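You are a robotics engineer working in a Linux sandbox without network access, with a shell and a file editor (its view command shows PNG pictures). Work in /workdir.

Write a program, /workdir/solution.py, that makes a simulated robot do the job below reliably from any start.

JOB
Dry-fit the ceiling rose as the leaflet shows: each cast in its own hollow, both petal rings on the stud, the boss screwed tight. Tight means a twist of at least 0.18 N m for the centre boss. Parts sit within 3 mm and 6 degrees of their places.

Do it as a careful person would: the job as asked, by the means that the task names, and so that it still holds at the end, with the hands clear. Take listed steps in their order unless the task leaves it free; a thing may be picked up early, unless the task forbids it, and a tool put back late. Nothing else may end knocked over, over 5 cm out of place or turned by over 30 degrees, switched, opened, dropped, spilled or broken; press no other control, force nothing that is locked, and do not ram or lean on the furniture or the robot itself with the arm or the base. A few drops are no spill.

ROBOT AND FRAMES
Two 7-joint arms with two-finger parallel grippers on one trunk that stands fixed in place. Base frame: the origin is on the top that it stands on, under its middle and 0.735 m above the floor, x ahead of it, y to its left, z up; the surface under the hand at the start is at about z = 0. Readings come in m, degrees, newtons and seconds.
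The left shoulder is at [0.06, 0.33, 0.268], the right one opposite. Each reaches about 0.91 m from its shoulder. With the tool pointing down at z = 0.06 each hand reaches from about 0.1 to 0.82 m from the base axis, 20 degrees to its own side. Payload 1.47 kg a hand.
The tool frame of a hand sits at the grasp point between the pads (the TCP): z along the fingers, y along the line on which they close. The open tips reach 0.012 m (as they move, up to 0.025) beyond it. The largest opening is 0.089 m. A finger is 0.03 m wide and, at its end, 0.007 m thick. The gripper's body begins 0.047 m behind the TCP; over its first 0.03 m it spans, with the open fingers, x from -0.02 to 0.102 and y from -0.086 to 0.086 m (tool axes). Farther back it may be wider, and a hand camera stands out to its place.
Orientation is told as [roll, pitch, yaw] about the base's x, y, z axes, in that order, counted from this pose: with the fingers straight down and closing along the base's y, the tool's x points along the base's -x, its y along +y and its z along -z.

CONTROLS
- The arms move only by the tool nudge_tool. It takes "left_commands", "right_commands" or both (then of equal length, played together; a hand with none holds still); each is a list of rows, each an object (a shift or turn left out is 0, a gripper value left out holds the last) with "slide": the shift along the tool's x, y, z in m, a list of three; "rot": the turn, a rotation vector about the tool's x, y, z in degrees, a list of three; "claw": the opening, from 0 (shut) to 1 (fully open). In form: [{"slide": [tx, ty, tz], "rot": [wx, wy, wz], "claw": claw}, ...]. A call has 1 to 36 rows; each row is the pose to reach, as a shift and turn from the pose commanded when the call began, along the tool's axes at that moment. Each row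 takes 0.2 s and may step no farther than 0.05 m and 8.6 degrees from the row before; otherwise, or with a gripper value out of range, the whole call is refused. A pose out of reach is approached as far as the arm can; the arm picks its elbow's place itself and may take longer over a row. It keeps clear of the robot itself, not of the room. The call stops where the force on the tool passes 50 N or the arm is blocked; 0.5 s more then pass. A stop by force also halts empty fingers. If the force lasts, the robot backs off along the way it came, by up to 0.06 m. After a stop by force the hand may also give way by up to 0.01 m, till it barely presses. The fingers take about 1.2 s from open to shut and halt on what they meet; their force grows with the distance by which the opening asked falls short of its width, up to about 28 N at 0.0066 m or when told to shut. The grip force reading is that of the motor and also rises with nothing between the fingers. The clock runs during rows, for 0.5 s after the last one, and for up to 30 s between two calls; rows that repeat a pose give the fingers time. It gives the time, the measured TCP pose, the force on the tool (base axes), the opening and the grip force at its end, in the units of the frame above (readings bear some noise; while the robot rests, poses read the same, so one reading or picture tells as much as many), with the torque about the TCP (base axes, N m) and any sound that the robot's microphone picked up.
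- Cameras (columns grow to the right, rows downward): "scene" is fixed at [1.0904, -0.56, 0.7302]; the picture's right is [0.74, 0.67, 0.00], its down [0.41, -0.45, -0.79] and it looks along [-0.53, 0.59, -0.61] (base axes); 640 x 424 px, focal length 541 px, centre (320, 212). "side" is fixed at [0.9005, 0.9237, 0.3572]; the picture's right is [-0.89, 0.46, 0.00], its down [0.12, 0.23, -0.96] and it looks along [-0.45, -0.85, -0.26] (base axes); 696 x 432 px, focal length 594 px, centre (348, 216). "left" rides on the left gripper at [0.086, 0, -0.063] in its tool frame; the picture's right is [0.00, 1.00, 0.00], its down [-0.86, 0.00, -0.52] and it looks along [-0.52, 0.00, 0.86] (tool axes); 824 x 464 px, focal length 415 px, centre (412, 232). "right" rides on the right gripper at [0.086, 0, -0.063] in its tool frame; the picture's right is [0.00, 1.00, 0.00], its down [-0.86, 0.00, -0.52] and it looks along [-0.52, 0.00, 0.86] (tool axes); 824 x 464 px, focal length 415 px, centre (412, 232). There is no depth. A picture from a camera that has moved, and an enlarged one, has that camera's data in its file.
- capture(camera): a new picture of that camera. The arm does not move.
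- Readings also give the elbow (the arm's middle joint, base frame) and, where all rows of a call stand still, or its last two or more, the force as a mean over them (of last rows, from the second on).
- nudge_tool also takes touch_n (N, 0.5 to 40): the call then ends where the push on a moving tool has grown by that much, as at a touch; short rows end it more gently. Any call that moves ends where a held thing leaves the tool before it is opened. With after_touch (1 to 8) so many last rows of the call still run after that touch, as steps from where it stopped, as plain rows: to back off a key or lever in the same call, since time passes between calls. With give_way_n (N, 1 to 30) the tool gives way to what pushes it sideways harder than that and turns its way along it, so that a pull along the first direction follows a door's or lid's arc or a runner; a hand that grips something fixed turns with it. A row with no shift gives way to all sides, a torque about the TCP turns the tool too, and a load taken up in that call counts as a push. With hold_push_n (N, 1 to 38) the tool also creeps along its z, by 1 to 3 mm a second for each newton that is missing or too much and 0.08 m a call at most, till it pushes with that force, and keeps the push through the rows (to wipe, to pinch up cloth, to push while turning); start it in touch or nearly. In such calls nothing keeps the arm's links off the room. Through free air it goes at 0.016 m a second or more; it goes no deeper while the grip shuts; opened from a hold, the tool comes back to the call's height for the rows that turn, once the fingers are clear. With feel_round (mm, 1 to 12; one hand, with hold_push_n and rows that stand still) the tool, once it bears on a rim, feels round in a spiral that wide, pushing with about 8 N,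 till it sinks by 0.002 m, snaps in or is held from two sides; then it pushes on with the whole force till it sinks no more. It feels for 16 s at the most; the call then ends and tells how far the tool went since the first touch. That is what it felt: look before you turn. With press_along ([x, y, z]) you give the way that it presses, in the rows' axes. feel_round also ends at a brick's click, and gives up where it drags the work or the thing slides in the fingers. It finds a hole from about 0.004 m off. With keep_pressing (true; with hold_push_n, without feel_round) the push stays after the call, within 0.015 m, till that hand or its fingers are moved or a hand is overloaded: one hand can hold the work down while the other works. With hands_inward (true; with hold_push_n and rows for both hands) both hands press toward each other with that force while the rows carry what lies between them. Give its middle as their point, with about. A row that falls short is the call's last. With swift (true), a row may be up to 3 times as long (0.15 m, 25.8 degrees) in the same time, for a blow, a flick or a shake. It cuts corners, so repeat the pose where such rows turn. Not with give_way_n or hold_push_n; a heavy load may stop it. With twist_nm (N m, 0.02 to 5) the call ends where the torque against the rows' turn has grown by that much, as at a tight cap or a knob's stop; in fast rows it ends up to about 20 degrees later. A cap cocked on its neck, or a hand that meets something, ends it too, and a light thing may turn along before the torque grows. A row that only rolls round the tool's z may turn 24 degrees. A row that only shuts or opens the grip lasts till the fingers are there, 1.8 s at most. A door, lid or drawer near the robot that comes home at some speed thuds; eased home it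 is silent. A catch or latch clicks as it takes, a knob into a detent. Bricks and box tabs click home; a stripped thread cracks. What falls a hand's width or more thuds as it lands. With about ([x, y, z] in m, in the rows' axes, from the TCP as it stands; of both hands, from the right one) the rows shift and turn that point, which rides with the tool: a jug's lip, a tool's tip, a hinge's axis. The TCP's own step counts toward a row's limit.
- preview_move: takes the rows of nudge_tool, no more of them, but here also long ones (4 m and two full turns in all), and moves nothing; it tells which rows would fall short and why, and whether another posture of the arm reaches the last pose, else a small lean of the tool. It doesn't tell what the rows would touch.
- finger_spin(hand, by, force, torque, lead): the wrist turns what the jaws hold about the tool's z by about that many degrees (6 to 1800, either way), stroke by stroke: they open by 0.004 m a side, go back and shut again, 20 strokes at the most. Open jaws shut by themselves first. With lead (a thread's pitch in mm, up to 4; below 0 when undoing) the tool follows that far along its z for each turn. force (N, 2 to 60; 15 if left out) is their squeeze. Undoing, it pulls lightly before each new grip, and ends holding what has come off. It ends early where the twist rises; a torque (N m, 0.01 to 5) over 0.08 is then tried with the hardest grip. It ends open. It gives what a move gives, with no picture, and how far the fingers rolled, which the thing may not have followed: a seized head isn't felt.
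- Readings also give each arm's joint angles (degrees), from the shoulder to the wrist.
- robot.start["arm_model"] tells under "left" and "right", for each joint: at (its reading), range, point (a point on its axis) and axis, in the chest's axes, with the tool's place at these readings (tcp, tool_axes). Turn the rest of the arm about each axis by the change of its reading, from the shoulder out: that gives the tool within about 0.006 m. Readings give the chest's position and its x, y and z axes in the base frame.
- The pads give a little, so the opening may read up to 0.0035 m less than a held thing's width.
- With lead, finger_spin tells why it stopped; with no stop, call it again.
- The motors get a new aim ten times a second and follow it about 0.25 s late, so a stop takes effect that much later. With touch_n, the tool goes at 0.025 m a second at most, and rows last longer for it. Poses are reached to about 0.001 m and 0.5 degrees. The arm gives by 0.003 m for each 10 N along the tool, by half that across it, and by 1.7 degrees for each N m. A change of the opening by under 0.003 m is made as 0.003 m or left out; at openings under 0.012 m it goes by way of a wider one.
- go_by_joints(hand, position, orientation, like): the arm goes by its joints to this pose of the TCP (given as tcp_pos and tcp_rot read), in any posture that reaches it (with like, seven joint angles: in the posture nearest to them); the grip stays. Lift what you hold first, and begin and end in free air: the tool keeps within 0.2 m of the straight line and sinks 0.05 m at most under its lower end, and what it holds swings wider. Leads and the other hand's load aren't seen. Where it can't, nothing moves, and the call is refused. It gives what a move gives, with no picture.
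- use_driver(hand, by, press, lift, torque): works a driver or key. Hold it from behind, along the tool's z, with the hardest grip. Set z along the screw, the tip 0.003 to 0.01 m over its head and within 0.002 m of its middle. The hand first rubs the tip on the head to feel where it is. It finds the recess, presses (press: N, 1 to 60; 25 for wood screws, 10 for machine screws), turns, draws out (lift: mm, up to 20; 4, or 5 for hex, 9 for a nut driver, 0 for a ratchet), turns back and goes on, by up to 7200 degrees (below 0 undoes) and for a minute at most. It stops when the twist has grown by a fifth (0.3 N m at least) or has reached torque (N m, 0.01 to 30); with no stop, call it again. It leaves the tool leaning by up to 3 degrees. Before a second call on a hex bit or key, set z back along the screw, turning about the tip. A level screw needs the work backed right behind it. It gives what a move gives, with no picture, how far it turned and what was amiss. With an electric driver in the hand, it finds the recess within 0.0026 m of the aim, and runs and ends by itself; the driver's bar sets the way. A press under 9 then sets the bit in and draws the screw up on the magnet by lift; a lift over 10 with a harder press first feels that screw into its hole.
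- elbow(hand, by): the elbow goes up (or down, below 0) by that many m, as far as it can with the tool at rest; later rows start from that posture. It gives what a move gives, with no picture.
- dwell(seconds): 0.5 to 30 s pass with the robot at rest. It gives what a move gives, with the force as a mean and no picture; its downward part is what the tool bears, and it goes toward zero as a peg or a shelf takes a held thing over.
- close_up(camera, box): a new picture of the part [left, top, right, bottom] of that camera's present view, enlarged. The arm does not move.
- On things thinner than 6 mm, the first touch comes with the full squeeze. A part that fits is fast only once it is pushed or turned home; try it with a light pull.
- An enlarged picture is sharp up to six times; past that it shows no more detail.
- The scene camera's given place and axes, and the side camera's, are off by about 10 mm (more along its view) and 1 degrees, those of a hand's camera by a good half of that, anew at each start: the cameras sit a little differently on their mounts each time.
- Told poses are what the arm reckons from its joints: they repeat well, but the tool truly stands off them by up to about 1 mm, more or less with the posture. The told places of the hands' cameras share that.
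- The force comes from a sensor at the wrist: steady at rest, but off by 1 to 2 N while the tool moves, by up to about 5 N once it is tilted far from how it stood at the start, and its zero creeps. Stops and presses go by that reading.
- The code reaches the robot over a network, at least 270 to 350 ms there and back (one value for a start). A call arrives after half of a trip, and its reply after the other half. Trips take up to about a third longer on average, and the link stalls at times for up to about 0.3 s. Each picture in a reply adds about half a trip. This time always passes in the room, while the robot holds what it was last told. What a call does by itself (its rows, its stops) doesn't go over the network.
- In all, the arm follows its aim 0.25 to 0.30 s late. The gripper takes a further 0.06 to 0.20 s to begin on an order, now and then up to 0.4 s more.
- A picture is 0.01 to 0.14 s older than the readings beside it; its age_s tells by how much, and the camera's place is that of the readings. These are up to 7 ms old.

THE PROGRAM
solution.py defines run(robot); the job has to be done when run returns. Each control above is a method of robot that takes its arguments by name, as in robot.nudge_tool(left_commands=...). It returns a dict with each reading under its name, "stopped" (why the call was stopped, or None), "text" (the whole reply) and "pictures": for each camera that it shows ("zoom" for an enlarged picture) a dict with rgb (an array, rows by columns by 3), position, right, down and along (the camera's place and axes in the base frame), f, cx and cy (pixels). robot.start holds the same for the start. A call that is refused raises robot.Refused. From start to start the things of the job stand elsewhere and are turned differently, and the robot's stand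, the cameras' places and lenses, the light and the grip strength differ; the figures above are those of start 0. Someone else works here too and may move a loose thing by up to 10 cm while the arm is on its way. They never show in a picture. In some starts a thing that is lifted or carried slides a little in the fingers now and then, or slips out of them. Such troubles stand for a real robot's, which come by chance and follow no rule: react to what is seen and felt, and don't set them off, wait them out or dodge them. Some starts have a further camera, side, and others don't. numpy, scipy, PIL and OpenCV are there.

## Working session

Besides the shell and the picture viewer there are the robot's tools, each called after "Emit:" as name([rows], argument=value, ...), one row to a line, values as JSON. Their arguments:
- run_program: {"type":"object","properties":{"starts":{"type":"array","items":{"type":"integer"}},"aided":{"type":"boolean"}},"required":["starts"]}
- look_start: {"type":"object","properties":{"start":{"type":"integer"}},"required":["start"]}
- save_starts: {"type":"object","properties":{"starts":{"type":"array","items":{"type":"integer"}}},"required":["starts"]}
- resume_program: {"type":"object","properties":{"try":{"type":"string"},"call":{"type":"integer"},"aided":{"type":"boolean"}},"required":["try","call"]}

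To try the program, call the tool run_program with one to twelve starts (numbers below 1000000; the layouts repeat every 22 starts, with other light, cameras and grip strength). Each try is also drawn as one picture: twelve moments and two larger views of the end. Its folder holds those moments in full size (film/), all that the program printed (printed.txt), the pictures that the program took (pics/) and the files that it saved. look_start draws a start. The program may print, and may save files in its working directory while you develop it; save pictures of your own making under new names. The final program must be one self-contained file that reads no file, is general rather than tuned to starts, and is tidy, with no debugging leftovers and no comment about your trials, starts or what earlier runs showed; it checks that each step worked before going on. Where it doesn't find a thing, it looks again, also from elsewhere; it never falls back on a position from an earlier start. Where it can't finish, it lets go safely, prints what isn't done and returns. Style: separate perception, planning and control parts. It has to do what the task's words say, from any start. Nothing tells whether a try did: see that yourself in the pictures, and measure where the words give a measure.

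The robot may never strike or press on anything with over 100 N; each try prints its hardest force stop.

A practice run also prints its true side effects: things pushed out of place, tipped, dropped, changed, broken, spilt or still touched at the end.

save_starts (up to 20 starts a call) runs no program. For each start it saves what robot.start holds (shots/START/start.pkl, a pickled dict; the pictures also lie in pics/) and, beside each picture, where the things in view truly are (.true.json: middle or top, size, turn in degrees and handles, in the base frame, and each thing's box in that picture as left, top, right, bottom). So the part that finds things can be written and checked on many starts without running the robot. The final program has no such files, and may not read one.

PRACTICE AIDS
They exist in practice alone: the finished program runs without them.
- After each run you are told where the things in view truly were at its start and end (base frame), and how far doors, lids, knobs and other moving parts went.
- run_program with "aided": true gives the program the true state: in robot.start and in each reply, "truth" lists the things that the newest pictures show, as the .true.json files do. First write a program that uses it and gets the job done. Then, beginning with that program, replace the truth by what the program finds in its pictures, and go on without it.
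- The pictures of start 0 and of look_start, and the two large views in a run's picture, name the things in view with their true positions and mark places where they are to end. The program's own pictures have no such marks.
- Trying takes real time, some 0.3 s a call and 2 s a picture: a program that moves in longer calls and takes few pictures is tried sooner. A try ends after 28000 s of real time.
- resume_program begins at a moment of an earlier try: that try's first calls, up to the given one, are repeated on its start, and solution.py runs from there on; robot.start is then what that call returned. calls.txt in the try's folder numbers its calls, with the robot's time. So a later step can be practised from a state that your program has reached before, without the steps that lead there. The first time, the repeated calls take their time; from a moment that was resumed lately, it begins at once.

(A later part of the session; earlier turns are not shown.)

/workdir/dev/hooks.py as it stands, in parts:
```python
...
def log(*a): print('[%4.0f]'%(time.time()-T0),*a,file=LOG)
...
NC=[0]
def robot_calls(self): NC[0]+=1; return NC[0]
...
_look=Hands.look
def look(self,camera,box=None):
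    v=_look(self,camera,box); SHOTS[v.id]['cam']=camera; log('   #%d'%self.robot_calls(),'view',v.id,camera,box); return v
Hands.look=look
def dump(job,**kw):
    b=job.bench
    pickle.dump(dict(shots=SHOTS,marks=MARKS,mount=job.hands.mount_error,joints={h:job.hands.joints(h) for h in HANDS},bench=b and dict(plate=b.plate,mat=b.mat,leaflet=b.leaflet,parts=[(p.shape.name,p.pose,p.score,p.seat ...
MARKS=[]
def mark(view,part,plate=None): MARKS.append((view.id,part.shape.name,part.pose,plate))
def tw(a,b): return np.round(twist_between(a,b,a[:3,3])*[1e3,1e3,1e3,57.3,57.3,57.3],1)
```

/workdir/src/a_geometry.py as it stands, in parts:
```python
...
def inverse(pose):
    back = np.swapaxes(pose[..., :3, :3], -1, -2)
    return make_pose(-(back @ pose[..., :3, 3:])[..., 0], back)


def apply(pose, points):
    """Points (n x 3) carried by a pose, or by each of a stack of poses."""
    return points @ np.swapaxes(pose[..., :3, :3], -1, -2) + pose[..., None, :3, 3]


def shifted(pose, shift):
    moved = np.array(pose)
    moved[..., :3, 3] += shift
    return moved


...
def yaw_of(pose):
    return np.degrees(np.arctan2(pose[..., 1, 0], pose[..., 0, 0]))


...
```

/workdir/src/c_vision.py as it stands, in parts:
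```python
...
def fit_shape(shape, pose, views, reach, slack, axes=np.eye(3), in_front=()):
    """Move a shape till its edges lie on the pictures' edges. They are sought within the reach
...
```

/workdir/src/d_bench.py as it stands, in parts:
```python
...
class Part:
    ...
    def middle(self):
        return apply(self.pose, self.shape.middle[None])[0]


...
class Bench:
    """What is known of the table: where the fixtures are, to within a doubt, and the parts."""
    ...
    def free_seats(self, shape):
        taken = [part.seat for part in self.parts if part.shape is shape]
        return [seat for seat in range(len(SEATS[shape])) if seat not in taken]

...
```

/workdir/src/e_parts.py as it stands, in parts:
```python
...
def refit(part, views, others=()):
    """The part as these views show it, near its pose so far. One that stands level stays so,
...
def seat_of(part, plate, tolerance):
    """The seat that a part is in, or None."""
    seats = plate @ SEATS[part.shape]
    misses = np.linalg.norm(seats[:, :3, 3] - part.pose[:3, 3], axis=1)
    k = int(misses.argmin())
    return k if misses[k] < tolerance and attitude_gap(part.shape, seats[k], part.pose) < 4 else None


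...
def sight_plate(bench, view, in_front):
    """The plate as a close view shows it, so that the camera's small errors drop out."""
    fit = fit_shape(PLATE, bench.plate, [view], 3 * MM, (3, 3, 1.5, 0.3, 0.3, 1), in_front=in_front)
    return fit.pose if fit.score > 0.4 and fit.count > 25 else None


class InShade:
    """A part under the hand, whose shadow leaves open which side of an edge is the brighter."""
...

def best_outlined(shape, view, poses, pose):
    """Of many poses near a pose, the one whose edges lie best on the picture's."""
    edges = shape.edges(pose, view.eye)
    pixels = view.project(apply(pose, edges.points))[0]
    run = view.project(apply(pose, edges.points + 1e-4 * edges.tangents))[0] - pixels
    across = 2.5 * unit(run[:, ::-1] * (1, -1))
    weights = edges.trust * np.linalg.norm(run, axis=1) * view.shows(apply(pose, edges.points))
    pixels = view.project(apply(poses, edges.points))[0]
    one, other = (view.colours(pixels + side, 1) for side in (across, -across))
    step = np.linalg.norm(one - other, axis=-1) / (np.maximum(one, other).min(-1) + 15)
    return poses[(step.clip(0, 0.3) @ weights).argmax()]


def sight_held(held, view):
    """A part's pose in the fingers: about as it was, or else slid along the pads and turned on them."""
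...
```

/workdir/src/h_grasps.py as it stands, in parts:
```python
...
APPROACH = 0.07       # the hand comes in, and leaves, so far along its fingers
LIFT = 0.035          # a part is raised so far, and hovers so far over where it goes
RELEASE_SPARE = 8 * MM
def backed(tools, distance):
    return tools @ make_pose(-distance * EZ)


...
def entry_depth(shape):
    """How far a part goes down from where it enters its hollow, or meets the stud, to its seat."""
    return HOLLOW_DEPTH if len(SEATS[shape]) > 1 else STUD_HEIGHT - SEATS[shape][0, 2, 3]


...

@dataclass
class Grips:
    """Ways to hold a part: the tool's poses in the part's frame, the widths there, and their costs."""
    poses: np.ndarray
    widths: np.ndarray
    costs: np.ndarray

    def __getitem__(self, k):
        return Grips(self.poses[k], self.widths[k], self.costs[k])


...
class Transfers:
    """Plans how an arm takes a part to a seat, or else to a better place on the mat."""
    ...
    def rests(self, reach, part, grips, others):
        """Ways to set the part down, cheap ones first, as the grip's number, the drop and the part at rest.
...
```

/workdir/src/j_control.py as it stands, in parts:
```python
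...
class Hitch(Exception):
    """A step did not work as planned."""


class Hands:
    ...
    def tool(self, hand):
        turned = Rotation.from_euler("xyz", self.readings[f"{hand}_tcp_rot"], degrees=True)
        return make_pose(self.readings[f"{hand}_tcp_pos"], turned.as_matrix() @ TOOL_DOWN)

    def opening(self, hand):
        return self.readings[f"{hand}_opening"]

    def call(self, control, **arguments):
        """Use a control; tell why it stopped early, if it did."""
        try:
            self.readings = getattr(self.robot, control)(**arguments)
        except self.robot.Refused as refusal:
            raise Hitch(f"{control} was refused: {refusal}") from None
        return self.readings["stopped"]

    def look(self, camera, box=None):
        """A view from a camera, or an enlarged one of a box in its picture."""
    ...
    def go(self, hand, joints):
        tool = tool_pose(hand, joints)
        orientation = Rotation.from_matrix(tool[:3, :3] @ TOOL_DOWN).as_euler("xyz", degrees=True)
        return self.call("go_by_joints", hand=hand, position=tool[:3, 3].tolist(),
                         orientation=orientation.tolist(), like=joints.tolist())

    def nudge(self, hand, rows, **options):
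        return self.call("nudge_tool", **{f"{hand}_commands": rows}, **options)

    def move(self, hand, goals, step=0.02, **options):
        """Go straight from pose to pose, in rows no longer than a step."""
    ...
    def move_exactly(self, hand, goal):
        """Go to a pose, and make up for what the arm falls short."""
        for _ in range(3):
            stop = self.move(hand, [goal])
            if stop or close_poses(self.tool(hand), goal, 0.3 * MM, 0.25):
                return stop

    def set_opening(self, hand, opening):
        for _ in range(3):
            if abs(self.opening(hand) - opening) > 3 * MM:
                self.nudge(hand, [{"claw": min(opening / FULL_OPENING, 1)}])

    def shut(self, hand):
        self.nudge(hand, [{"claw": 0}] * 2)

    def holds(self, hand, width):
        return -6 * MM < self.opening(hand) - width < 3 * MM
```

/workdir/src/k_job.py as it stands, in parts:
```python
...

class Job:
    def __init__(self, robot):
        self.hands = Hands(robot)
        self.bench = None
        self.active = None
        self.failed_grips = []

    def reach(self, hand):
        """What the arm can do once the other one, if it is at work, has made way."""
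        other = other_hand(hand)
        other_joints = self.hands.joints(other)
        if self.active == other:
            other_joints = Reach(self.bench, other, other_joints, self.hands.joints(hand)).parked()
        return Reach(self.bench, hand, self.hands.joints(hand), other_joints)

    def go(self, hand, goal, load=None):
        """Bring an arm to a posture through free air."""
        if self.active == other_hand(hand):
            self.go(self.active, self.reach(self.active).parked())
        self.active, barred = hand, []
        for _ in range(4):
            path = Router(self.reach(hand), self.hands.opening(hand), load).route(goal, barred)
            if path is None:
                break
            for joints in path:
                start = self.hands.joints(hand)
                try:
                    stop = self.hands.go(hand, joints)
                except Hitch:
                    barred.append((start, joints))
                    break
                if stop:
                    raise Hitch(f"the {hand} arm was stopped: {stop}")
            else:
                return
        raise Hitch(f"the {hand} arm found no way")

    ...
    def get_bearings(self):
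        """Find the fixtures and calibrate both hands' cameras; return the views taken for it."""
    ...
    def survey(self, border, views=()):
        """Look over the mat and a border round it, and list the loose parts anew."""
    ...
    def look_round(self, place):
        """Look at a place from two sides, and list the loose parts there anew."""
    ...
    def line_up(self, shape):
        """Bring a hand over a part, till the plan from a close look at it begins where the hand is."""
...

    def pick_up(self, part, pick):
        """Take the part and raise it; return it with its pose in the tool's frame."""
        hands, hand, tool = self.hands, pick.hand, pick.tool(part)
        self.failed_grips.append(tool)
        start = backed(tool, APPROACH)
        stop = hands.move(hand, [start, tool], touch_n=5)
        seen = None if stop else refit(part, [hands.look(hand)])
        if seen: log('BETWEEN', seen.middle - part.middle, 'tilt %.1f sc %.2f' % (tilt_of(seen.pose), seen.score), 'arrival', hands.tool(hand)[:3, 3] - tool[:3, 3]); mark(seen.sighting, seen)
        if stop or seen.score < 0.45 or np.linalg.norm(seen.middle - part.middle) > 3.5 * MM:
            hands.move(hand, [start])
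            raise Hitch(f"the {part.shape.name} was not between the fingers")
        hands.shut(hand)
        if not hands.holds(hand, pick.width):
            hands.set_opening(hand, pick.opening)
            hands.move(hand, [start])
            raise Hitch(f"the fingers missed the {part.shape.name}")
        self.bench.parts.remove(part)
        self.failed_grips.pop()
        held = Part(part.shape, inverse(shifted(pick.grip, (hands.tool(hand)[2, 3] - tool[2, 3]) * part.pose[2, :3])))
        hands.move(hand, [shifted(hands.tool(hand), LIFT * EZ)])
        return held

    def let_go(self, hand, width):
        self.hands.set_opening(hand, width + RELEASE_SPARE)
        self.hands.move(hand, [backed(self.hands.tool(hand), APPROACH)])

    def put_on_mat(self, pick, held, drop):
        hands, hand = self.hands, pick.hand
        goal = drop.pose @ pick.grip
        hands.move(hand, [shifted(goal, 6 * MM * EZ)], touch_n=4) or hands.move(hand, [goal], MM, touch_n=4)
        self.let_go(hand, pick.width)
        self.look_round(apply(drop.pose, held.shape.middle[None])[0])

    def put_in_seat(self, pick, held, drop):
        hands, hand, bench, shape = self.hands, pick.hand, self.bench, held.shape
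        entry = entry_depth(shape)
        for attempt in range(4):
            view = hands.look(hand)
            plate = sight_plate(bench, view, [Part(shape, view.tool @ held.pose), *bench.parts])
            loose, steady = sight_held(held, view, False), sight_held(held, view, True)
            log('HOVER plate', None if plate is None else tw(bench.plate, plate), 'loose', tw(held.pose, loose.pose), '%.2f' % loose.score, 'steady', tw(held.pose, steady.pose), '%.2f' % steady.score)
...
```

View /workdir/view/a.png

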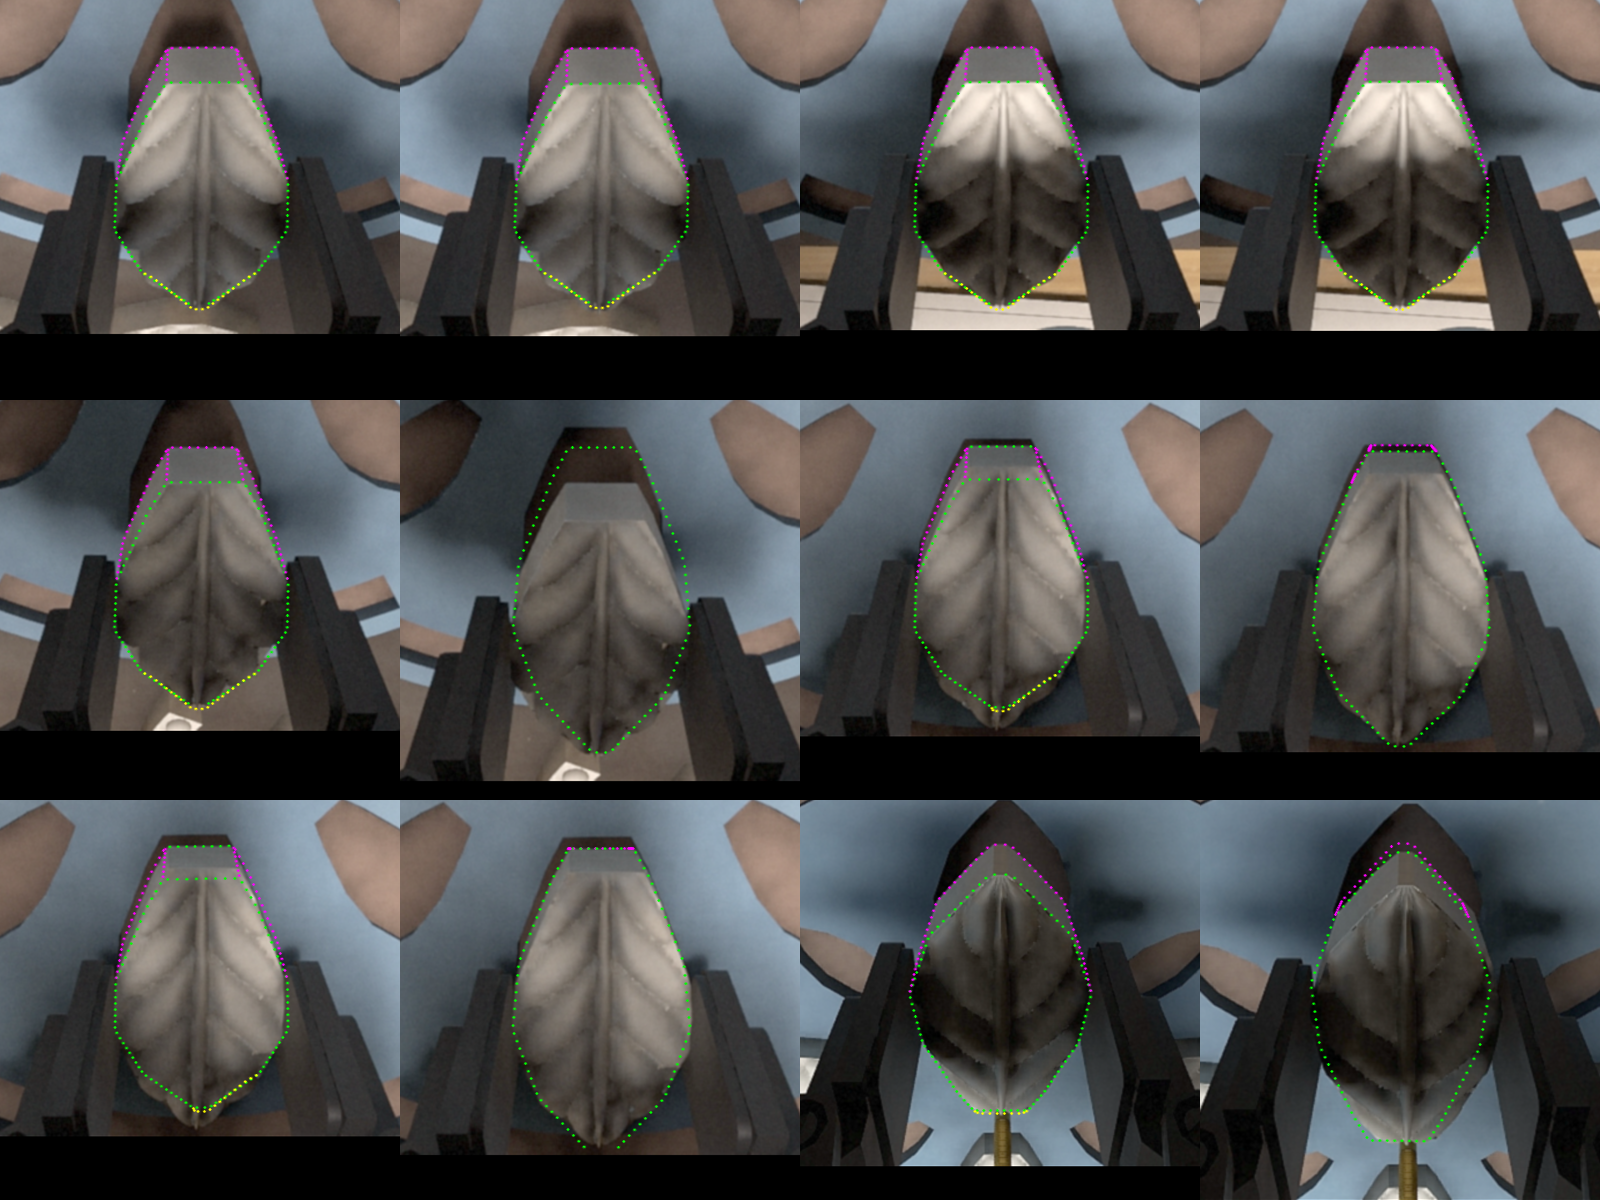

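```bash
cd /workdir; python - <<'EOF'
p='src/e_parts.py'; s=open(p).read()
i=s.index('def best_outlined')
s=s[:i]+'''def sight_held(held, view, slack=(1.5, 0.5, 0.15, 0.7, 0.7, 3)):
    """A part's pose in the tool's frame, near its pose so far."""
    fit = fit_shape(InShade(held.shape), view.tool @ held.pose, [view], 2 * MM, slack, view.tool[:3, :3])
    return Part(held.shape, inverse(view.tool) @ fit.pose, fit.score)
'''
open(p,'w').write(s)
EOF
head -50 runs/013_start14/calls.txt | cut -c1-150; tail -3 runs/013_start14/calls.txt | cut -c1-150; cat shots/14/pics/000_scene.true.json | head -60
```

```text
1 1.9 s go_by_joints
2 2.2 s capture
3 4.7 s go_by_joints
4 5.1 s capture
5 9.3 s go_by_joints
6 9.6 s capture
7 12.9 s go_by_joints
8 13.2 s capture
9 17.4 s go_by_joints
10 17.8 s capture
11 22.4 s go_by_joints
12 24.9 s go_by_joints
13 25.3 s capture
14 28.5 s go_by_joints
15 28.8 s capture
16 32.0 s go_by_joints
17 32.3 s capture
18 35.2 s go_by_joints
19 35.5 s capture
20 39.8 s go_by_joints
21 40.2 s capture
22 43.1 s go_by_joints
23 43.4 s capture
24 46.1 s go_by_joints
25 46.4 s capture
26 48.7 s go_by_joints
27 49.0 s capture
28 51.1 s go_by_joints
29 51.4 s capture
30 53.2 s go_by_joints
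31 55.8 s go_by_joints
32 60.4 s go_by_joints
33 60.7 s capture
34 63.2 s go_by_joints
35 63.5 s capture
36 67.1 s go_by_joints
37 68.6 s go_by_joints
38 69.0 s capture
39 71.5 s go_by_joints
40 71.8 s capture
41 75.2 s go_by_joints
42 75.5 s capture
43 78.7 s go_by_joints
44 79.1 s capture
45 93.3 s nudge_tool
46 94.8 s go_by_joints
47 97.9 s go_by_joints
48 100.1 s go_by_joints
49 100.4 s capture
50 104.8 s nudge_tool
118 215.7 s nudge_tool
119 219.9 s go_by_joints
120 220.2 s capture
{"time_s": 0.0, "things": [{"name": "broad leaf cast", "centre": [0.6, 0.165, 0.019], "size": [0.074, 0.042, 0.021], "yaw": -177.0, "tilt": 0, "foot_top_z": [0.009, 0.03], "box": [402, 175, 431, 194]}, {"name": "slim leaf cast", "centre": [0.6, 0.302, 0.019], "size": [0.052, 0.021, 0.021], "yaw": 177.0, "tilt": 0, "foot_top_z": [0.009, 0.03], "box": [437, 154, 456, 169]}, {"name": "flower cast", "centre": [0.642, -0.493, 0.019], "size": [0.03, 0.03, 0.019], "yaw": 105.0, "tilt": 0, "foot_top_z": [0.009, 0.028], "box": [192, 360, 213, 381]}, {"name": "beaded border cast", "centre": [0.615, -0.334, 0.019], "size": [0.036, 0.153, 0.02], "yaw": -178.0, "tilt": 0, "foot_top_z": [0.009, 0.029], "box": [234, 280, 298, 336]}, {"name": "broad leaf cast", "centre": [0.6, 0.24, 0.019], "size": [0.074, 0.042, 0.021], "yaw": 176.0, "tilt": 0, "foot_top_z": [0.009, 0.03], "box": [420, 162, 447, 181]}, {"name": "slim leaf cast", "centre": [0.679, 0.235, 0.019], "size": [0.052, 0.021, 0.021], "yaw": -78.0, "tilt": 0, "foot_top_z": [0.009, 0.03], "box": [454, 176, 465, 193]}, {"name": "flower cast", "centre": [0.416, -0.457, 0.019], "size": [0.03, 0.03, 0.019], "yaw": 138.0, "tilt": 0, "foot_top_z": [0.009, 0.028], "box": [134, 278, 153, 295]}, {"name": "beaded border cast", "centre": [0.547, -0.335, 0.019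], "size": [0.036, 0.153, 0.02], "yaw": 179.0, "tilt": 0, "foot_top_z": [0.009, 0.029], "box": [207, 264, 274, 314]}, {"name": "broad leaf cast", "centre": [0.49, 0.165, 0.019], "size": [0.074, 0.042, 0.021], "yaw": 178.0, "tilt": 0, "foot_top_z": [0.009, 0.03], "box": [367, 158, 392, 177]}, {"name": "slim leaf cast", "centre": [0.5, 0.302, 0.019], "size": [0.052, 0.021, 0.021], "yaw": -176.0, "tilt": 0, "foot_top_z": [0.009, 0.03], "box": [404, 141, 422, 154]}, {"name": "flower cast", "centre": [0.575, -0.457, 0.019], "size": [0.03, 0.03, 0.019], "yaw": -171.0, "tilt": 0, "foot_top_z": [0.009, 0.028], "box": [186, 324, 205, 343]}, {"name": "beaded border cast", "centre": [0.479, -0.335, 0.019], "size": [0.036, 0.153, 0.02], "yaw": -179.0, "tilt": 0, "foot_top_z": [0.009, 0.029], "box": [185, 247, 250, 295]}, {"name": "broad leaf cast", "centre": [0.49, 0.24, 0.019], "size": [0.074, 0.042, 0.021], "yaw": -175.0, "tilt": 0, "foot_top_z": [0.009, 0.03], "box": [383, 147, 410, 164]}, {"name": "slim leaf cast", "centre": [0.311, 0.397, 0.011], "size": [0.052, 0.021, 0.021], "yaw": -149.0, "tilt": 0, "foot_top_z": [0.0, 0.021], "box": [368, 111, 386, 120]}, {"name": "flower cast", "centre": [0.347, -0.485, 0.019], "size": [0.03, 0.03, 0.019], "yaw": 114.0, "tilt": 0, "foot_top_z": [0.009, 0.028], "box": [101, 268, 120, 285]}, {"name": "beaded border cast", "centre": [0.339, -0.349, 0.019], "size": [0.036, 0.153, 0.02], "yaw": 93.0, "tilt": 0, "foot_top_z": [0.009, 0.029], "box": [142, 223, 192, 261]}]}
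```

```bash
cd /workdir; python - <<'EOF'
p='src/k_job.py'; s=open(p).read()
i=s.index('    def pick_up')
s=s[:i]+'''    def pick_up(self, part, pick):
        """Take the part and raise it."""
        hands, hand, tool = self.hands, pick.hand, pick.tool(part)
        self.failed_grips.append(tool)
        start = backed(tool, APPROACH)
        stop = hands.move(hand, [start, tool], touch_n=5)
        expected = Part(part.shape, inverse(hands.tool(hand)) @ part.pose)
        seen = None if stop else sight_held(expected, hands.look(hand), (2, 2, 0.3, 1, 1, 4))
        if seen: log('BETWEEN', tw(expected.pose, seen.pose), 'sc %.2f' % seen.score, 'arrival', hands.tool(hand)[:3, 3] - tool[:3, 3]); mark(None, Part(part.shape, hands.tool(hand) @ seen.pose))
        if stop or seen.score < 0.45 or np.linalg.norm(seen.middle - expected.middle) > 3.5 * MM:
            hands.move(hand, [start])
            raise Hitch(f"the {part.shape.name} was not between the fingers", part.middle)
        hands.shut(hand)
        if not hands.holds(hand, pick.width):
            hands.set_opening(hand, pick.opening)
            hands.move(hand, [start])
            raise Hitch(f"the fingers missed the {part.shape.name}", part.middle)
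        self.bench.parts.remove(part)
        self.failed_grips.pop()
        self.load = Load(hand, Part(part.shape, centred(seen, pick)), pick.width)
        hands.move(hand, [shifted(hands.tool(hand), LIFT * EZ)])

    def check_load(self):
        load = self.load
        if load and not self.hands.holds(load.hand, load.width):
            self.load = None
            raise Hitch(f"the {load.part.shape.name} slipped out of the fingers", self.hands.tool(load.hand)[:3, 3])

    def let_go(self):
        load, self.load = self.load, None
        self.hands.set_opening(load.hand, load.width + RELEASE_SPARE)
        self.hands.move(load.hand, [backed(self.hands.tool(load.hand), APPROACH)])

    def put_on_mat(self, drop):
        hands, hand, held = self.hands, self.load.hand, self.load.part
        self.go(hand, drop.joints)
        goal = drop.pose @ inverse(held.pose)
        hands.move(hand, [shifted(goal, 12 * MM * EZ)], touch_n=4) or hands.move(hand, [goal], MM, touch_n=4)
        self.let_go()
        self.look_round(apply(drop.pose, held.shape.middle[None])[0])

    def aim(self, drop):
        """The tool's pose that seats its load, from a look at both load and plate."""
        hands, load, bench = self.hands, self.load, self.bench
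        view = hands.look(load.hand)
        held = sight_held(load.part, view)
        plate = sight_plate(bench, view, [Part(held.shape, view.tool @ held.pose), *bench.parts])
        log('HOVER plate', None if plate is None else tw(bench.plate, plate), 'held', tw(load.part.pose, held.pose), '%.2f' % held.score); mark(view, Part(held.shape, view.tool @ held.pose), plate)
        if plate is None:
            raise Hitch("the plate is not where it was")
        if held.score < 0.5:
            raise Hitch(f"the {held.shape.name} has slid in the fingers")
        return plate @ inverse(bench.plate) @ drop.pose @ inverse(held.pose)

    def lower_into_seat(self, drop):
        """Bring the load down into its hollow or onto the stud, if need be by feel."""
        hands, hand, shape = self.hands, self.load.hand, self.load.part.shape
        self.go(hand, drop.joints)
        goal, entry = self.aim(drop), entry_depth(shape)
        hands.move_exactly(hand, shifted(goal, (entry + 2.5 * MM) * EZ))
        stop = hands.move(hand, [shifted(hands.tool(hand), -(entry + 5.5 * MM) * EZ)], max(MM, entry / 25), touch_n=4)
        short = hands.tool(hand)[2, 3] - goal[2, 3]
        log('DOWN short %.1f' % (short * 1000), 'lateral', (hands.tool(hand)[:2, 3] - goal[:2, 3]) * 1000)
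        self.check_load()
        if shape is BOSS:
            return
        if short > 3.5 * MM:
            hands.feel_round(hand)
            short = hands.tool(hand)[2, 3] - goal[2, 3]
            log('FELT short %.1f' % (short * 1000), 'lateral', (hands.tool(hand)[:2, 3] - goal[:2, 3]) * 1000)
        if short > 3.5 * MM:
            raise Hitch(f"the {shape.name} would not go home")

    def put_in_seat(self, drop):
        bench, hand, shape = self.bench, self.load.hand, self.load.part.shape
        self.lower_into_seat(drop)
        if shape is BOSS:
            self.screw_tight()
        self.let_go()
        part, view = Part(shape, drop.pose, seat=drop.seat), self.hands.look(hand)
        seen = refit(part, [view], bench.parts)
        plate = sight_plate(bench, view, [part, *bench.parts])
        log('AFTER', tw(plate @ inverse(bench.plate) @ drop.pose, seen.pose) if plate is not None else None, '%.2f' % seen.score); mark(view, seen, plate)
        if plate is not None and seen.score > 0.5 and seat_of(seen, plate, 2 * MM) == drop.seat:
            bench.parts.append(part)
        else:
            self.look_round(part.middle)

    def screw_tight(self):
        hands, hand = self.hands, self.load.hand
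        for _ in range(6):
            checkpoint(self)
            z = hands.tool(hand)[2, 3]
            stop = hands.call("finger_spin", hand=hand, by=1800, torque=0.25, lead=1)
            log('SPIN', (hands.tool(hand)[2, 3] - z) * 1000, stop)
            hands.look(hand)
            if stop:
                break

    def transfer(self, shape):
        part, pick, drop = self.line_up(shape)
        self.pick_up(part, pick)
        if drop.seat is None:
            self.put_on_mat(drop)
        else:
            self.put_in_seat(drop)

    def put_aside(self):
        """Raise the load and set it down on a free place of the mat."""
        hands, hand, held = self.hands, self.load.hand, self.load.part
        hands.move(hand, [shifted(hands.tool(hand), max(0, 0.075 - hands.tool(hand)[2, 3]) * EZ)])
        grip = Grips(inverse(held.pose)[None], np.array([self.load.width]), np.zeros(1))
        part = Part(held.shape, hands.tool(hand) @ held.pose)
        for _, drop, _ in Transfers(self.bench, []).rests(self.reach(hand), part, grip, self.bench.parts):
            return self.put_on_mat(drop)
        raise Hitch(f"no place to put the {held.shape.name} down")

    def recover(self, hitch):
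        self.check_load()
        if self.load:
            self.put_aside()
        elif hitch.place is not None:
            self.hands.set_opening(self.active, FULL_OPENING)
            self.look_round(hitch.place * (1, 1, 0) + 0.02 * EZ)

    def next_shape(self):
        return next((shape for shape in SEATS if self.bench.free_seats(shape)), None)

    def assemble(self):
        hitch, hitches = None, 0
        for _ in range(70):
            try:
                if hitch:
                    self.recover(hitch)
                hitch, shape = None, self.next_shape()
                if shape is None:
                    return
                checkpoint(self)
                self.transfer(shape)
            except Hitch as new_hitch:
                log('HITCH', new_hitch)
                hitch, hitches = new_hitch, hitches + 1
                if hitches > 8:
                    return
'''
s=s.replace('''class Job:
    def __init__(self, robot):''','''@dataclass
class Load:
    """A part in a hand, with its pose in the tool's frame."""
    hand: str
    part: Part
    width: float


class Job:
    def __init__(self, robot):''')
s=s.replace('''        self.active = None
''','''        self.active = None
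        self.load = None
''')
s=s.replace('def go(self, hand, goal, load=None):','def go(self, hand, goal):').replace('self.hands.opening(hand), load).route','self.hands.opening(hand), self.load and self.load.part).route')
s=s.replace('''                    raise Hitch(f"the {hand} arm was stopped: {stop}")
''','''                    raise Hitch(f"the {hand} arm was stopped: {stop}")
                self.check_load()
''').replace('''                if stop:
                    raise Hitch(f"the {hand} arm was stopped: {stop}")
                self.check_load()
''','''                self.check_load()
                if stop:
                    raise Hitch(f"the {hand} arm was stopped: {stop}")
''')
open(p,'w').write(s)

p='src/j_control.py'; s=open(p).read()
s=s.replace('''    """A step did not work as planned."""
''','''    """A step did not work as planned, and maybe a place needs another look."""

    def __init__(self, what, place=None):
        super().__init__(what)
        self.place = place
''')
s=s.replace('''    def set_opening(''','''    def feel_round(self, hand):
        """Feel for the opening under a load that bears on its rim, and push the load in."""
        return self.nudge(hand, [{}] * 2, hold_push_n=8, feel_round=4, press_along=(-self.tool(hand)[2, :3]).tolist())

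    def set_opening(''')
open(p,'w').write(s)

p='src/h_grasps.py'; s=open(p).read()
s=s.replace('''@dataclass
class Drop:''','''def centred(seen, pick):
    """The pose in the tool's frame that a part takes as the fingers close: they centre and square it."""
    planned = inverse(pick.grip)
    return shifted(planned, (seen.middle - apply(planned, seen.shape.middle[None])[0]) * (1, 0, 1))


@dataclass
class Drop:''')
open(p,'w').write(s)

p='dev/hooks.py'; s=open(p).read()
s=s.replace("def mark(view,part,plate=None): MARKS.append((view.id,","def mark(view,part,plate=None): MARKS.append((len(SHOTS)-1 if view is None else view.id,")
s=s.replace("""    v=_look(self,camera,box); SHOTS[v.id]['cam']=camera; log('   #%d'%self.robot_calls(),'view',v.id,camera,box); return v""",
"""    self.robot=Spy(self.robot); v=_look(self,camera,box); T=self.robot.last.get('truth'); self.robot=self.robot.robot
    SHOTS[v.id]['cam']=camera; SHOTS[v.id]['truth']=T; log('   #%d'%self.robot_calls(),'view',v.id,camera,box or '')
    if T and v.tool is not None:
        t=min(T,key=lambda t:np.linalg.norm(np.array(t['centre'])-v.tool[:3,3])); c=apply(inverse(v.tool),np.array([t['centre']]))[0]
        if np.linalg.norm(c)<.045: log('      TRUE in tool',t['name'],np.round(c*1000,1),'yaw %.1f'%((t['yaw']-yaw_of(v.tool)+180)%360-180),'tilt',t['tilt'])
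    return v
class Spy:
    def __init__(s,robot): s.robot=robot
    def __getattr__(s,n):
        def f(**kw): s.last=getattr(s.robot,n)(**kw); return s.last
        return f""")
s+='''
CHECKS={}
def packp(p): return (p.shape.name,p.pose,p.score,p.seat)
def checkpoint(job):
    b=job.bench; l=job.load
    CHECKS[NC[0]]=dict(plate=b.plate,mat=b.mat,leaflet=b.leaflet,parts=[packp(p) for p in b.parts],mount=dict(job.hands.mount_error),active=job.active,load=l and (l.hand,packp(l.part),l.width))
    log('CHECK',NC[0]); pickle.dump(CHECKS,open('checks.pkl','wb'))
def restore(job,run,k):
    c=pickle.load(open(glob.glob(f'/workdir/runs/{run}*/checks.pkl')[0],'rb'))[k]; N={s.name:s for s in SEATS}
    un=lambda n,p,sc,se: Part(N[n],p,sc,se)
    job.bench=Bench(c['plate'],c['mat'],c['leaflet'],0.003,[un(*p) for p in c['parts']]); job.hands.mount_error=c['mount']; job.active=c['active']; NC[0]=k
    if c['load']: job.load=Load(c['load'][0],un(*c['load'][1]),c['load'][2])
'''
open(p,'w').write(s)
EOF
cat > solution.py <<'EOF'
import glob
for _f in sorted(glob.glob('/workdir/src/[a-z]_*.py')): exec(compile(open(_f).read(),_f,'exec'))
exec(open('/workdir/dev/hooks.py').read())
def run(robot):
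    job=Job(robot)
    try:
        job.survey(0.06,job.get_bearings())
        job.assemble()
    finally: dump(job)
EOF
```

```text
(no output)
```

Emit:
run_program(starts=[14], aided=true)

```text
start 14: the program ran to its end; ended at 594 s after 328 calls; force stops 0; side effects: rose broad1 is still touched; picture: runs/014_start14/film.png
truly, at the start (base frame, m): broad leaf cast middle [0.6, 0.165, 0.019], turned -177.0 degrees; slim leaf cast middle [0.6, 0.302, 0.019], turned 177.0 degrees; flower cast middle [0.642, -0.493, 0.019], turned 105.0 degrees; beaded border cast middle [0.615, -0.334, 0.019], turned -178.0 degrees; broad leaf cast middle [0.6, 0.24, 0.019], turned 176.0 degrees; slim leaf cast middle [0.679, 0.235, 0.019], turned -78.0 degrees; flower cast middle [0.416, -0.457, 0.019], turned 138.0 degrees; beaded border cast middle [0.547, -0.335, 0.019], turned 179.0 degrees; broad leaf cast middle [0.49, 0.165, 0.019], turned 178.0 degrees; slim leaf cast middle [0.5, 0.302, 0.019], turned -176.0 degrees; flower cast middle [0.575, -0.457, 0.019], turned -171.0 degrees; beaded border cast middle [0.479, -0.335, 0.019], turned -179.0 degrees; broad leaf cast middle [0.49, 0.24, 0.019], turned -175.0 degrees; slim leaf cast middle [0.311, 0.397, 0.011], turned -149.0 degrees; flower cast middle [0.347, -0.485, 0.019], turned 114.0 degrees; beaded border cast middle [0.339, -0.349, 0.019], turned 93.0 degrees
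truly, at the end (base frame, m): broad leaf cast middle [0.412, -0.042, 0.031], turned 179.0 degrees; slim leaf cast middle [0.6, 0.302, 0.019], turned 177.0 degrees; flower cast middle [0.642, -0.493, 0.019], turned 105.0 degrees; beaded border cast middle [0.615, -0.334, 0.019], turned -178.0 degrees; broad leaf cast middle [0.566, -0.059, 0.066], turned 0.0 degrees; slim leaf cast middle [0.679, 0.235, 0.019], turned -78.0 degrees; flower cast middle [0.416, -0.457, 0.019], turned 138.0 degrees; beaded border cast middle [0.547, -0.335, 0.019], turned 179.0 degrees; broad leaf cast middle [0.597, 0.136, 0.019], turned -91.0 degrees; slim leaf cast middle [0.5, 0.302, 0.019], turned -176.0 degrees; flower cast middle [0.575, -0.457, 0.019], turned -171.0 degrees; beaded border cast middle [0.479, -0.335, 0.019], turned -179.0 degrees; broad leaf cast middle [0.489, 0.034, 0.031], turned 89.0 degrees; slim leaf cast middle [0.311, 0.397, 0.011], turned -149.0 degrees; flower cast middle [0.347, -0.485, 0.019], turned 114.0 degrees; beaded border cast middle [0.339, -0.349, 0.019], turned 93.0 degrees
```

```bash
cd /workdir; grep -v '^\[.....\?   #' runs/014_start14/log.txt | grep -v '   #' | cut -c1-220 | head -150
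```

```text
[  64] CHECK 44
[  64] PLAN broad leaf [0.49   0.2402 0.0195] tilt 0 sc 0.86 left tilts 0 0 seat 1 open 0.058
[  73] SEEN [-0.0001 -0.0004  0.    ] tilt 0.0 sc 0.78
[  73] PLAN broad leaf [0.4899 0.2398 0.0195] tilt 0 sc 0.78 left tilts 0 0 seat 1 open 0.058
[  75]       TRUE in tool broad leaf cast [ 3.  -0.2 21.9] yaw -180.0 tilt 0
[  75] BETWEEN [ 0.4  0.  -0.3  0.1 -0.5 -0. ] sc 0.77 arrival [-0.0008 -0.0001 -0.0001]
[  81]       TRUE in tool broad leaf cast [ 2.4 -0.1 22.7] yaw 179.8 tilt 0
[  81] HOVER plate [ 0.  -0.2 -0.4  0.3  0.1 -0. ] held [ 0.6 -0.   0.  -0.2 -0.2 -0.5] 0.76
[  85] DOWN short 1.3 lateral [ 0.2382 -0.7787]
[  88] AFTER [-0.   0.3  0.  -0.3 -0.   0.4] 0.68
[  88] CHECK 62
[  88] PLAN broad leaf [0.6002 0.1651 0.0195] tilt 0 sc 0.86 left tilts 0 0 seat 2 open 0.058
[  91] SEEN [-0.0002  0.0001  0.    ] tilt 0.0 sc 0.78
[  91] PLAN broad leaf [0.5999 0.1651 0.0195] tilt 0 sc 0.78 left tilts 0 0 seat 2 open 0.058
[  94]       TRUE in tool broad leaf cast [ 1.8  0.1 21.9] yaw 179.9 tilt 0
[  94] BETWEEN [ 0.3  0.2 -0.3  0.1 -0.6 -0.3] sc 0.76 arrival [ 0.0004 -0.     -0.0001]
[ 100]       TRUE in tool broad leaf cast [ 1.9  0.3 22.3] yaw -179.2 tilt 0
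[ 100] HOVER plate [-0.  -0.3 -0.4  0.1  0.1  0. ] held [ 0.3  0.3  0.  -0.  -0.1 -0.5] 0.74
[ 105] DOWN short 1.6 lateral [ 0.6385 -0.4729]
[ 108] AFTER [-0.3 -0.4  0.2 -0.1 -0.1 -0.9] 0.64
[ 108] CHECK 79
[ 108] PLAN broad leaf [0.6001 0.24   0.0195] tilt 0 sc 0.85 left tilts 0 0 seat 3 open 0.058
[ 110] SEEN [-0.0002  0.0001  0.    ] tilt 0.0 sc 0.76
[ 111] PLAN broad leaf [0.5999 0.2401 0.0195] tilt 0 sc 0.76 left tilts 0 0 seat 3 open 0.058
[ 113]       TRUE in tool broad leaf cast [ 2.5  1.7 21.7] yaw -179.8 tilt 0
[ 113] BETWEEN [ 0.4  0.2 -0.3  0.2 -0.5 -0.3] sc 0.78 arrival [-0.0003  0.0016 -0.0003]
[ 120]       TRUE in tool broad leaf cast [ 2.9  0.3 22.1] yaw -179.8 tilt 0
[ 120] HOVER plate [ 0.1 -0.3 -0.5  0.  -0.   0. ] held [ 0.9 -0.   0.1 -0.1  0.3 -0.5] 0.67
[ 124] DOWN short 6.3 lateral [0.6228 0.6383]
[ 141]       TEXT time: 192.4 | left_tcp_pos: [0.4821, -0.1327, 0.0525] | left_tcp_rot: [0.1, -1.1, -89.0] | left_force: [2.3, -7.6, 6.8] | left_mean force: [0.35, -0.29, 7.28] | left_wrist_torque: [-0.13, 0.02, -0.07] |
[ 141] FELT short 1.0 lateral [-8.0772  7.0383]
[ 145] AFTER [ 5.4 -5.   0.5 -0.   0.1 -1.7] 0.11
[ 149] CHECK 101
[ 149] PLAN broad leaf [ 0.4822 -0.1304  0.0329] tilt 1 sc 0.83 left tilts 1 0 seat 3 open 0.058
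[ 152] SEEN [-0.0002  0.0002 -0.0002] tilt 0.5 sc 0.85
[ 152] PLAN broad leaf [ 0.482  -0.1303  0.0328] tilt 1 sc 0.85 left tilts 1 0 seat 3 open 0.058
[ 154]       TRUE in tool broad leaf cast [ 0.2  0.2 22.2] yaw -179.4 tilt 0
[ 154] BETWEEN [ 0.2  0.2  0.3 -0.6  0.4 -0.4] sc 0.65 arrival [-0.0002  0.001  -0.0011]
[ 159]       TRUE in tool broad leaf cast [ 0.8 -0.3 22.3] yaw 179.1 tilt 1
[ 159] HOVER plate [-6.9  4.  -0.6  0.  -0.  -0.9] held [ 0.9 -0.2  0.1  0.2  0.5  0.2] 0.64
[ 164] DOWN short 7.5 lateral [0.1194 0.3838]
[ 167]       TEXT time: 223.7 | left_tcp_pos: [0.4816, -0.1319, 0.0536] | left_tcp_rot: [0.3, -0.4, -90.7] | left_force: [-0.1, 0.1, 1.1] | left_mean force: [-1.79, 2.21, 5.46] | left_wrist_torque: [-0.01, -0.06, 0.01] |
[ 167] FELT short 2.3 lateral [-0.4806  1.5838]
[ 170] AFTER [11.2 -5.1  0.3 -0.   0.1  0. ] 0.11
[ 174] CHECK 122
[ 174] PLAN broad leaf [ 0.4818 -0.1317  0.0325] tilt 2 sc 0.82 left tilts 2 0 seat 3 open 0.058
[ 177] SEEN [-0.0003  0.0003  0.0005] tilt 0.2 sc 0.87
[ 178] PLAN broad leaf [ 0.4815 -0.1314  0.033 ] tilt 0 sc 0.87 left tilts 0 0 seat 3 open 0.058
[ 180]       TRUE in tool broad leaf cast [ 1.2  0.7 23.3] yaw -179.8 tilt 0
[ 180] BETWEEN [ 0.2  0.4  0.3 -1.1  0.4 -0. ] sc 0.69 arrival [-0.0001  0.0001 -0.0002]
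[ 184]       TRUE in tool broad leaf cast [ 1.4 -0.4 23.6] yaw -180.0 tilt 0
[ 184] HOVER plate [-7.   4.  -0.3 -0.  -0.  -0.9] held [ 0.8 -0.4  0.1 -0.1  0.2 -0.1] 0.69
[ 189] DOWN short 7.5 lateral [-0.0519  0.3706]
[ 201]       TEXT time: 260.9 | left_tcp_pos: [0.4826, -0.1281, 0.0552] | left_tcp_rot: [-0.1, -1.0, -91.4] | left_force: [4.4, 0.7, -0.5] | left_mean force: [-0.56, 0.4, 7.09] | left_wrist_torque: [0.03, -0.17, -0.02] |
[ 201] FELT short 2.8 lateral [0.3481 6.2706]
[ 204] AFTER [ 4.  -8.1  0.5 -0.   0.   3.5] 0.17
[ 208] CHECK 143
[ 208] PLAN broad leaf [ 0.483  -0.1269  0.0328] tilt 3 sc 0.84 left tilts 3 0 seat 3 open 0.058
[ 210] SEEN [-0.0001  0.0001 -0.0001] tilt 0.6 sc 0.87
[ 210] PLAN broad leaf [ 0.4829 -0.1268  0.0327] tilt 1 sc 0.87 left tilts 1 0 seat 3 open 0.058
[ 213]       TRUE in tool broad leaf cast [ 1.6 -0.1 23.5] yaw -179.8 tilt 0
[ 213] BETWEEN [ 0.4  0.4  0.2 -1.3  0.3  0.1] sc 0.60 arrival [0.0002 0.0001 0.0003]
[ 217]       TRUE in tool broad leaf cast [ 1.9  0.3 23.5] yaw -180.0 tilt 1
[ 217] HOVER plate [-4.8  8.1 -0.4 -0.  -0.  -1.1] held [ 0.7 -0.   0.1  0.2  0.5  0.1] 0.66
[ 221] DOWN short 6.9 lateral [0.0332 0.8825]
[ 241]       TEXT time: 303.9 | left_tcp_pos: [0.4878, -0.1179, 0.0545] | left_tcp_rot: [0.7, -1.0, -89.3] | left_force: [0.2, -4.3, 5.6] | left_mean force: [-0.44, -0.16, 7.39] | left_wrist_torque: [-0.17, 0.03, -0.09] 
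[ 241] FELT short 1.8 lateral [ 4.1332 12.3825]
[ 244] AFTER None 0.18
[ 248] CHECK 163
[ 248] PLAN broad leaf [ 0.4881 -0.117   0.0327] tilt 2 sc 0.81 left tilts 2 0 seat 3 open 0.058
[ 250] SEEN [-0.0003  0.0003  0.0005] tilt 0.2 sc 0.87
[ 250] PLAN broad leaf [ 0.4878 -0.1167  0.0331] tilt 0 sc 0.87 left tilts 0 0 seat 3 open 0.058
[ 253]       TRUE in tool broad leaf cast [ 1.6 -0.2 23.4] yaw 179.7 tilt 0
[ 253] BETWEEN [ 0.2  0.   0.4  0.   0.1 -0.2] sc 0.67 arrival [ 0.0005  0.0002 -0.0002]
[ 257]       TRUE in tool broad leaf cast [ 1.4 -0.5 23.8] yaw 179.9 tilt 0
[ 257] HOVER plate None held [ 0.6 -0.6  0.1 -0.   0.6 -0.5] 0.62
[ 257] HITCH the plate is not where it was
[ 271] CHECK 182
[ 272] PLAN broad leaf [0.4901 0.1651 0.0195] tilt 0 sc 0.79 left tilts 0 0 seat 3 open 0.058
[ 275] SEEN [ 0.     -0.0001  0.    ] tilt 0.0 sc 0.76
[ 275] PLAN broad leaf [0.4902 0.165  0.0195] tilt 0 sc 0.76 left tilts 0 0 seat 3 open 0.058
[ 277]       TRUE in tool broad leaf cast [ 1.6  0.2 22. ] yaw -179.5 tilt 0
[ 277] BETWEEN [ 0.4  0.2 -0.2  0.2 -0.5 -0.4] sc 0.79 arrival [ 0.0002  0.0001 -0.    ]
[ 284]       TRUE in tool broad leaf cast [ 1.6 -0.9 22.7] yaw -179.8 tilt 0
[ 284] HOVER plate None held [ 0.1 -0.5  0.1 -0.1  0.1 -1.3] 0.68
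[ 284] HITCH the plate is not where it was
[ 296] CHECK 203
[ 296] PLAN broad leaf [ 0.4046 -0.2576  0.0195] tilt 0 sc 0.78 left tilts 0 0 seat 0 open 0.058
[ 298] SEEN [ 0.0003 -0.0001  0.    ] tilt 0.0 sc 0.78
[ 298] PLAN broad leaf [ 0.405  -0.2577  0.0195] tilt 0 sc 0.78 left tilts 0 0 seat 0 open 0.058
[ 301]       TRUE in tool broad leaf cast [-2.4 -0.3 22.2] yaw -0.4 tilt 0
[ 301] BETWEEN [ 0.4 -0.1 -0.3 -0.  -0.5  0.5] sc 0.81 arrival [0.0002 0.0002 0.0002]
[ 305]       TRUE in tool broad leaf cast [-2.8  0.3 22.4] yaw 0.1 tilt 0
[ 305] HOVER plate None held [0.3 0.8 0.1 0.  0.3 0.2] 0.73
[ 305] HITCH the plate is not where it was
[ 316] CHECK 222
[ 316] PLAN broad leaf [0.597  0.1353 0.0195] tilt 0 sc 0.76 left tilts 0 0 seat 3 open 0.058
[ 319] SEEN [-0.0001 -0.0004  0.    ] tilt 0.0 sc 0.71
[ 319] PLAN broad leaf [0.5969 0.1349 0.0195] tilt 0 sc 0.71 left tilts 0 0 seat 3 open 0.058
[ 321]       TRUE in tool broad leaf cast [-2.8 -0.  21.6] yaw -0.9 tilt 0
[ 321] BETWEEN [ 0.2  0.1 -0.3 -0.2 -1.   0.3] sc 0.81 arrival [ 0.0001 -0.0007 -0.0004]
[ 328]       TRUE in tool broad leaf cast [-3.   0.1 21.3] yaw -0.2 tilt 0
[ 328] HOVER plate None held [ 0.8 -0.1  0.   0.1 -0.3  0.6] 0.81
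[ 328] HITCH the plate is not where it was
[ 340] CHECK 243
[ 340] PLAN broad leaf [ 0.402  -0.2572  0.0195] tilt 0 sc 0.76 left tilts 0 0 seat 0 open 0.058
[ 342] SEEN [-0.0002 -0.0001  0.    ] tilt 0.0 sc 0.70
[ 343] PLAN broad leaf [ 0.4018 -0.2574  0.0195] tilt 0 sc 0.70 left tilts 0 0 seat 0 open 0.058
[ 345]       TRUE in tool broad leaf cast [ 2.4  0.7 22.8] yaw -179.5 tilt 0
[ 345] BETWEEN [ 0.5 -0.2 -0.3 -0.1  0.1 -0.1] sc 0.80 arrival [ 0.0006 -0.0003  0.0008]
[ 350]       TRUE in tool broad leaf cast [ 2.3 -0.7 22. ] yaw -180.0 tilt 0
[ 350] HOVER plate None held [-0.2 -0.4 -0.1  0.1 -0.3 -0.6] 0.73
[ 350] HITCH the plate is not where it was
[ 361] CHECK 262
[ 361] PLAN broad leaf [ 0.4047 -0.2569  0.0195] tilt 0 sc 0.80 left tilts 0 0 seat 0 open 0.058
[ 363] SEEN [-0.0003  0.0001  0.    ] tilt 0.0 sc 0.73
[ 363] PLAN broad leaf [ 0.4044 -0.2568  0.0195] tilt 0 sc 0.73 left tilts 0 0 seat 0 open 0.058
[ 366]       TRUE in tool broad leaf cast [ 1.7 -1.1 22. ] yaw 179.6 tilt 0
[ 366] BETWEEN [ 0.4 -0.2 -0.3 -0.2  0.4 -0.2] sc 0.78 arrival [ 0.0003  0.0008 -0.    ]
[ 370]       TRUE in tool broad leaf cast [ 2.7  0.  21.4] yaw 179.8 tilt 0
[ 370] HOVER plate None held [ 0.6 -0.8 -0.   0.1 -0.  -0.4] 0.73
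[ 370] HITCH the plate is not where it was
[ 380] CHECK 281
[ 380] PLAN broad leaf [ 0.4035 -0.2575  0.0195] tilt 0 sc 0.80 left tilts 0 0 seat 0 open 0.058
[ 383] SEEN [-0.0002  0.0001  0.    ] tilt 0.0 sc 0.69
[ 383] PLAN broad leaf [ 0.4032 -0.2574  0.0195] tilt 0 sc 0.69 left tilts 0 0 seat 0 open 0.058
[ 386]       TRUE in tool broad leaf cast [ 2.1  0.7 21.3] yaw -179.6 tilt 0
[ 386] BETWEEN [ 0.6 -0.2 -0.2 -0.1 -0.1 -0.2] sc 0.79 arrival [-0.0002 -0.0003 -0.0007]
[ 390]       TRUE in tool broad leaf cast [ 2.3  0.1 22.3] yaw 179.1 tilt 1
[ 390] HOVER plate None held [ 0.8 -0.5  0.1  0.4  0.3  0.1] 0.70
[ 390] HITCH the plate is not where it was
[ 401] CHECK 300
[ 401] PLAN broad leaf [ 0.4047 -0.2563  0.0195] tilt 0 sc 0.79 left tilts 0 0 seat 0 open 0.058
[ 403] SEEN [-0.0004 -0.      0.    ] tilt 0.0 sc 0.68
[ 403] PLAN broad leaf [ 0.4043 -0.2564  0.0195] tilt 0 sc 0.68 left tilts 0 0 seat 0 open 0.058
[ 406]       TRUE in tool broad leaf cast [ 0.9  0.6 22.2] yaw 179.6 tilt 0
[ 406] BETWEEN [ 0.  -0.3 -0.3 -0.2 -0.2 -0. ] sc 0.80 arrival [-0.0004 -0.0002  0.0002]
[ 410]       TRUE in tool broad leaf cast [ 0.8 -0.1 21.9] yaw 179.9 tilt 0
[ 410] HOVER plate None held [ 0.4 -0.5 -0.   0.1 -0.  -0.3] 0.73
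[ 410] HITCH the plate is not where it was
[ 422] CHECK 319
[ 422] PLAN broad leaf [ 0.4043 -0.2572  0.0195] tilt 0 sc 0.79 left tilts 0 0 seat 0 open 0.058
[ 424] SEEN [-0.0002 -0.      0.    ] tilt 0.0 sc 0.70
[ 424] PLAN broad leaf [ 0.4042 -0.2573  0.0195] tilt 0 sc 0.70 left tilts 0 0 seat 0 open 0.058
[ 426]       TRUE in tool broad leaf cast [ 2.   0.7 22.3] yaw -179.7 tilt 0
[ 426] BETWEEN [ 0.7 -0.1 -0.2 -0.1  0.2 -0.3] sc 0.79 arrival [-0.0003 -0.0004  0.0003]
[ 431]       TRUE in tool broad leaf cast [ 1.5  0.5 22.3] yaw 179.9 tilt 0
[ 431] HOVER plate None held [ 0.2  0.1  0.   0.   0.2 -0. ] 0.72
[ 431] HITCH the plate is not where it was
```

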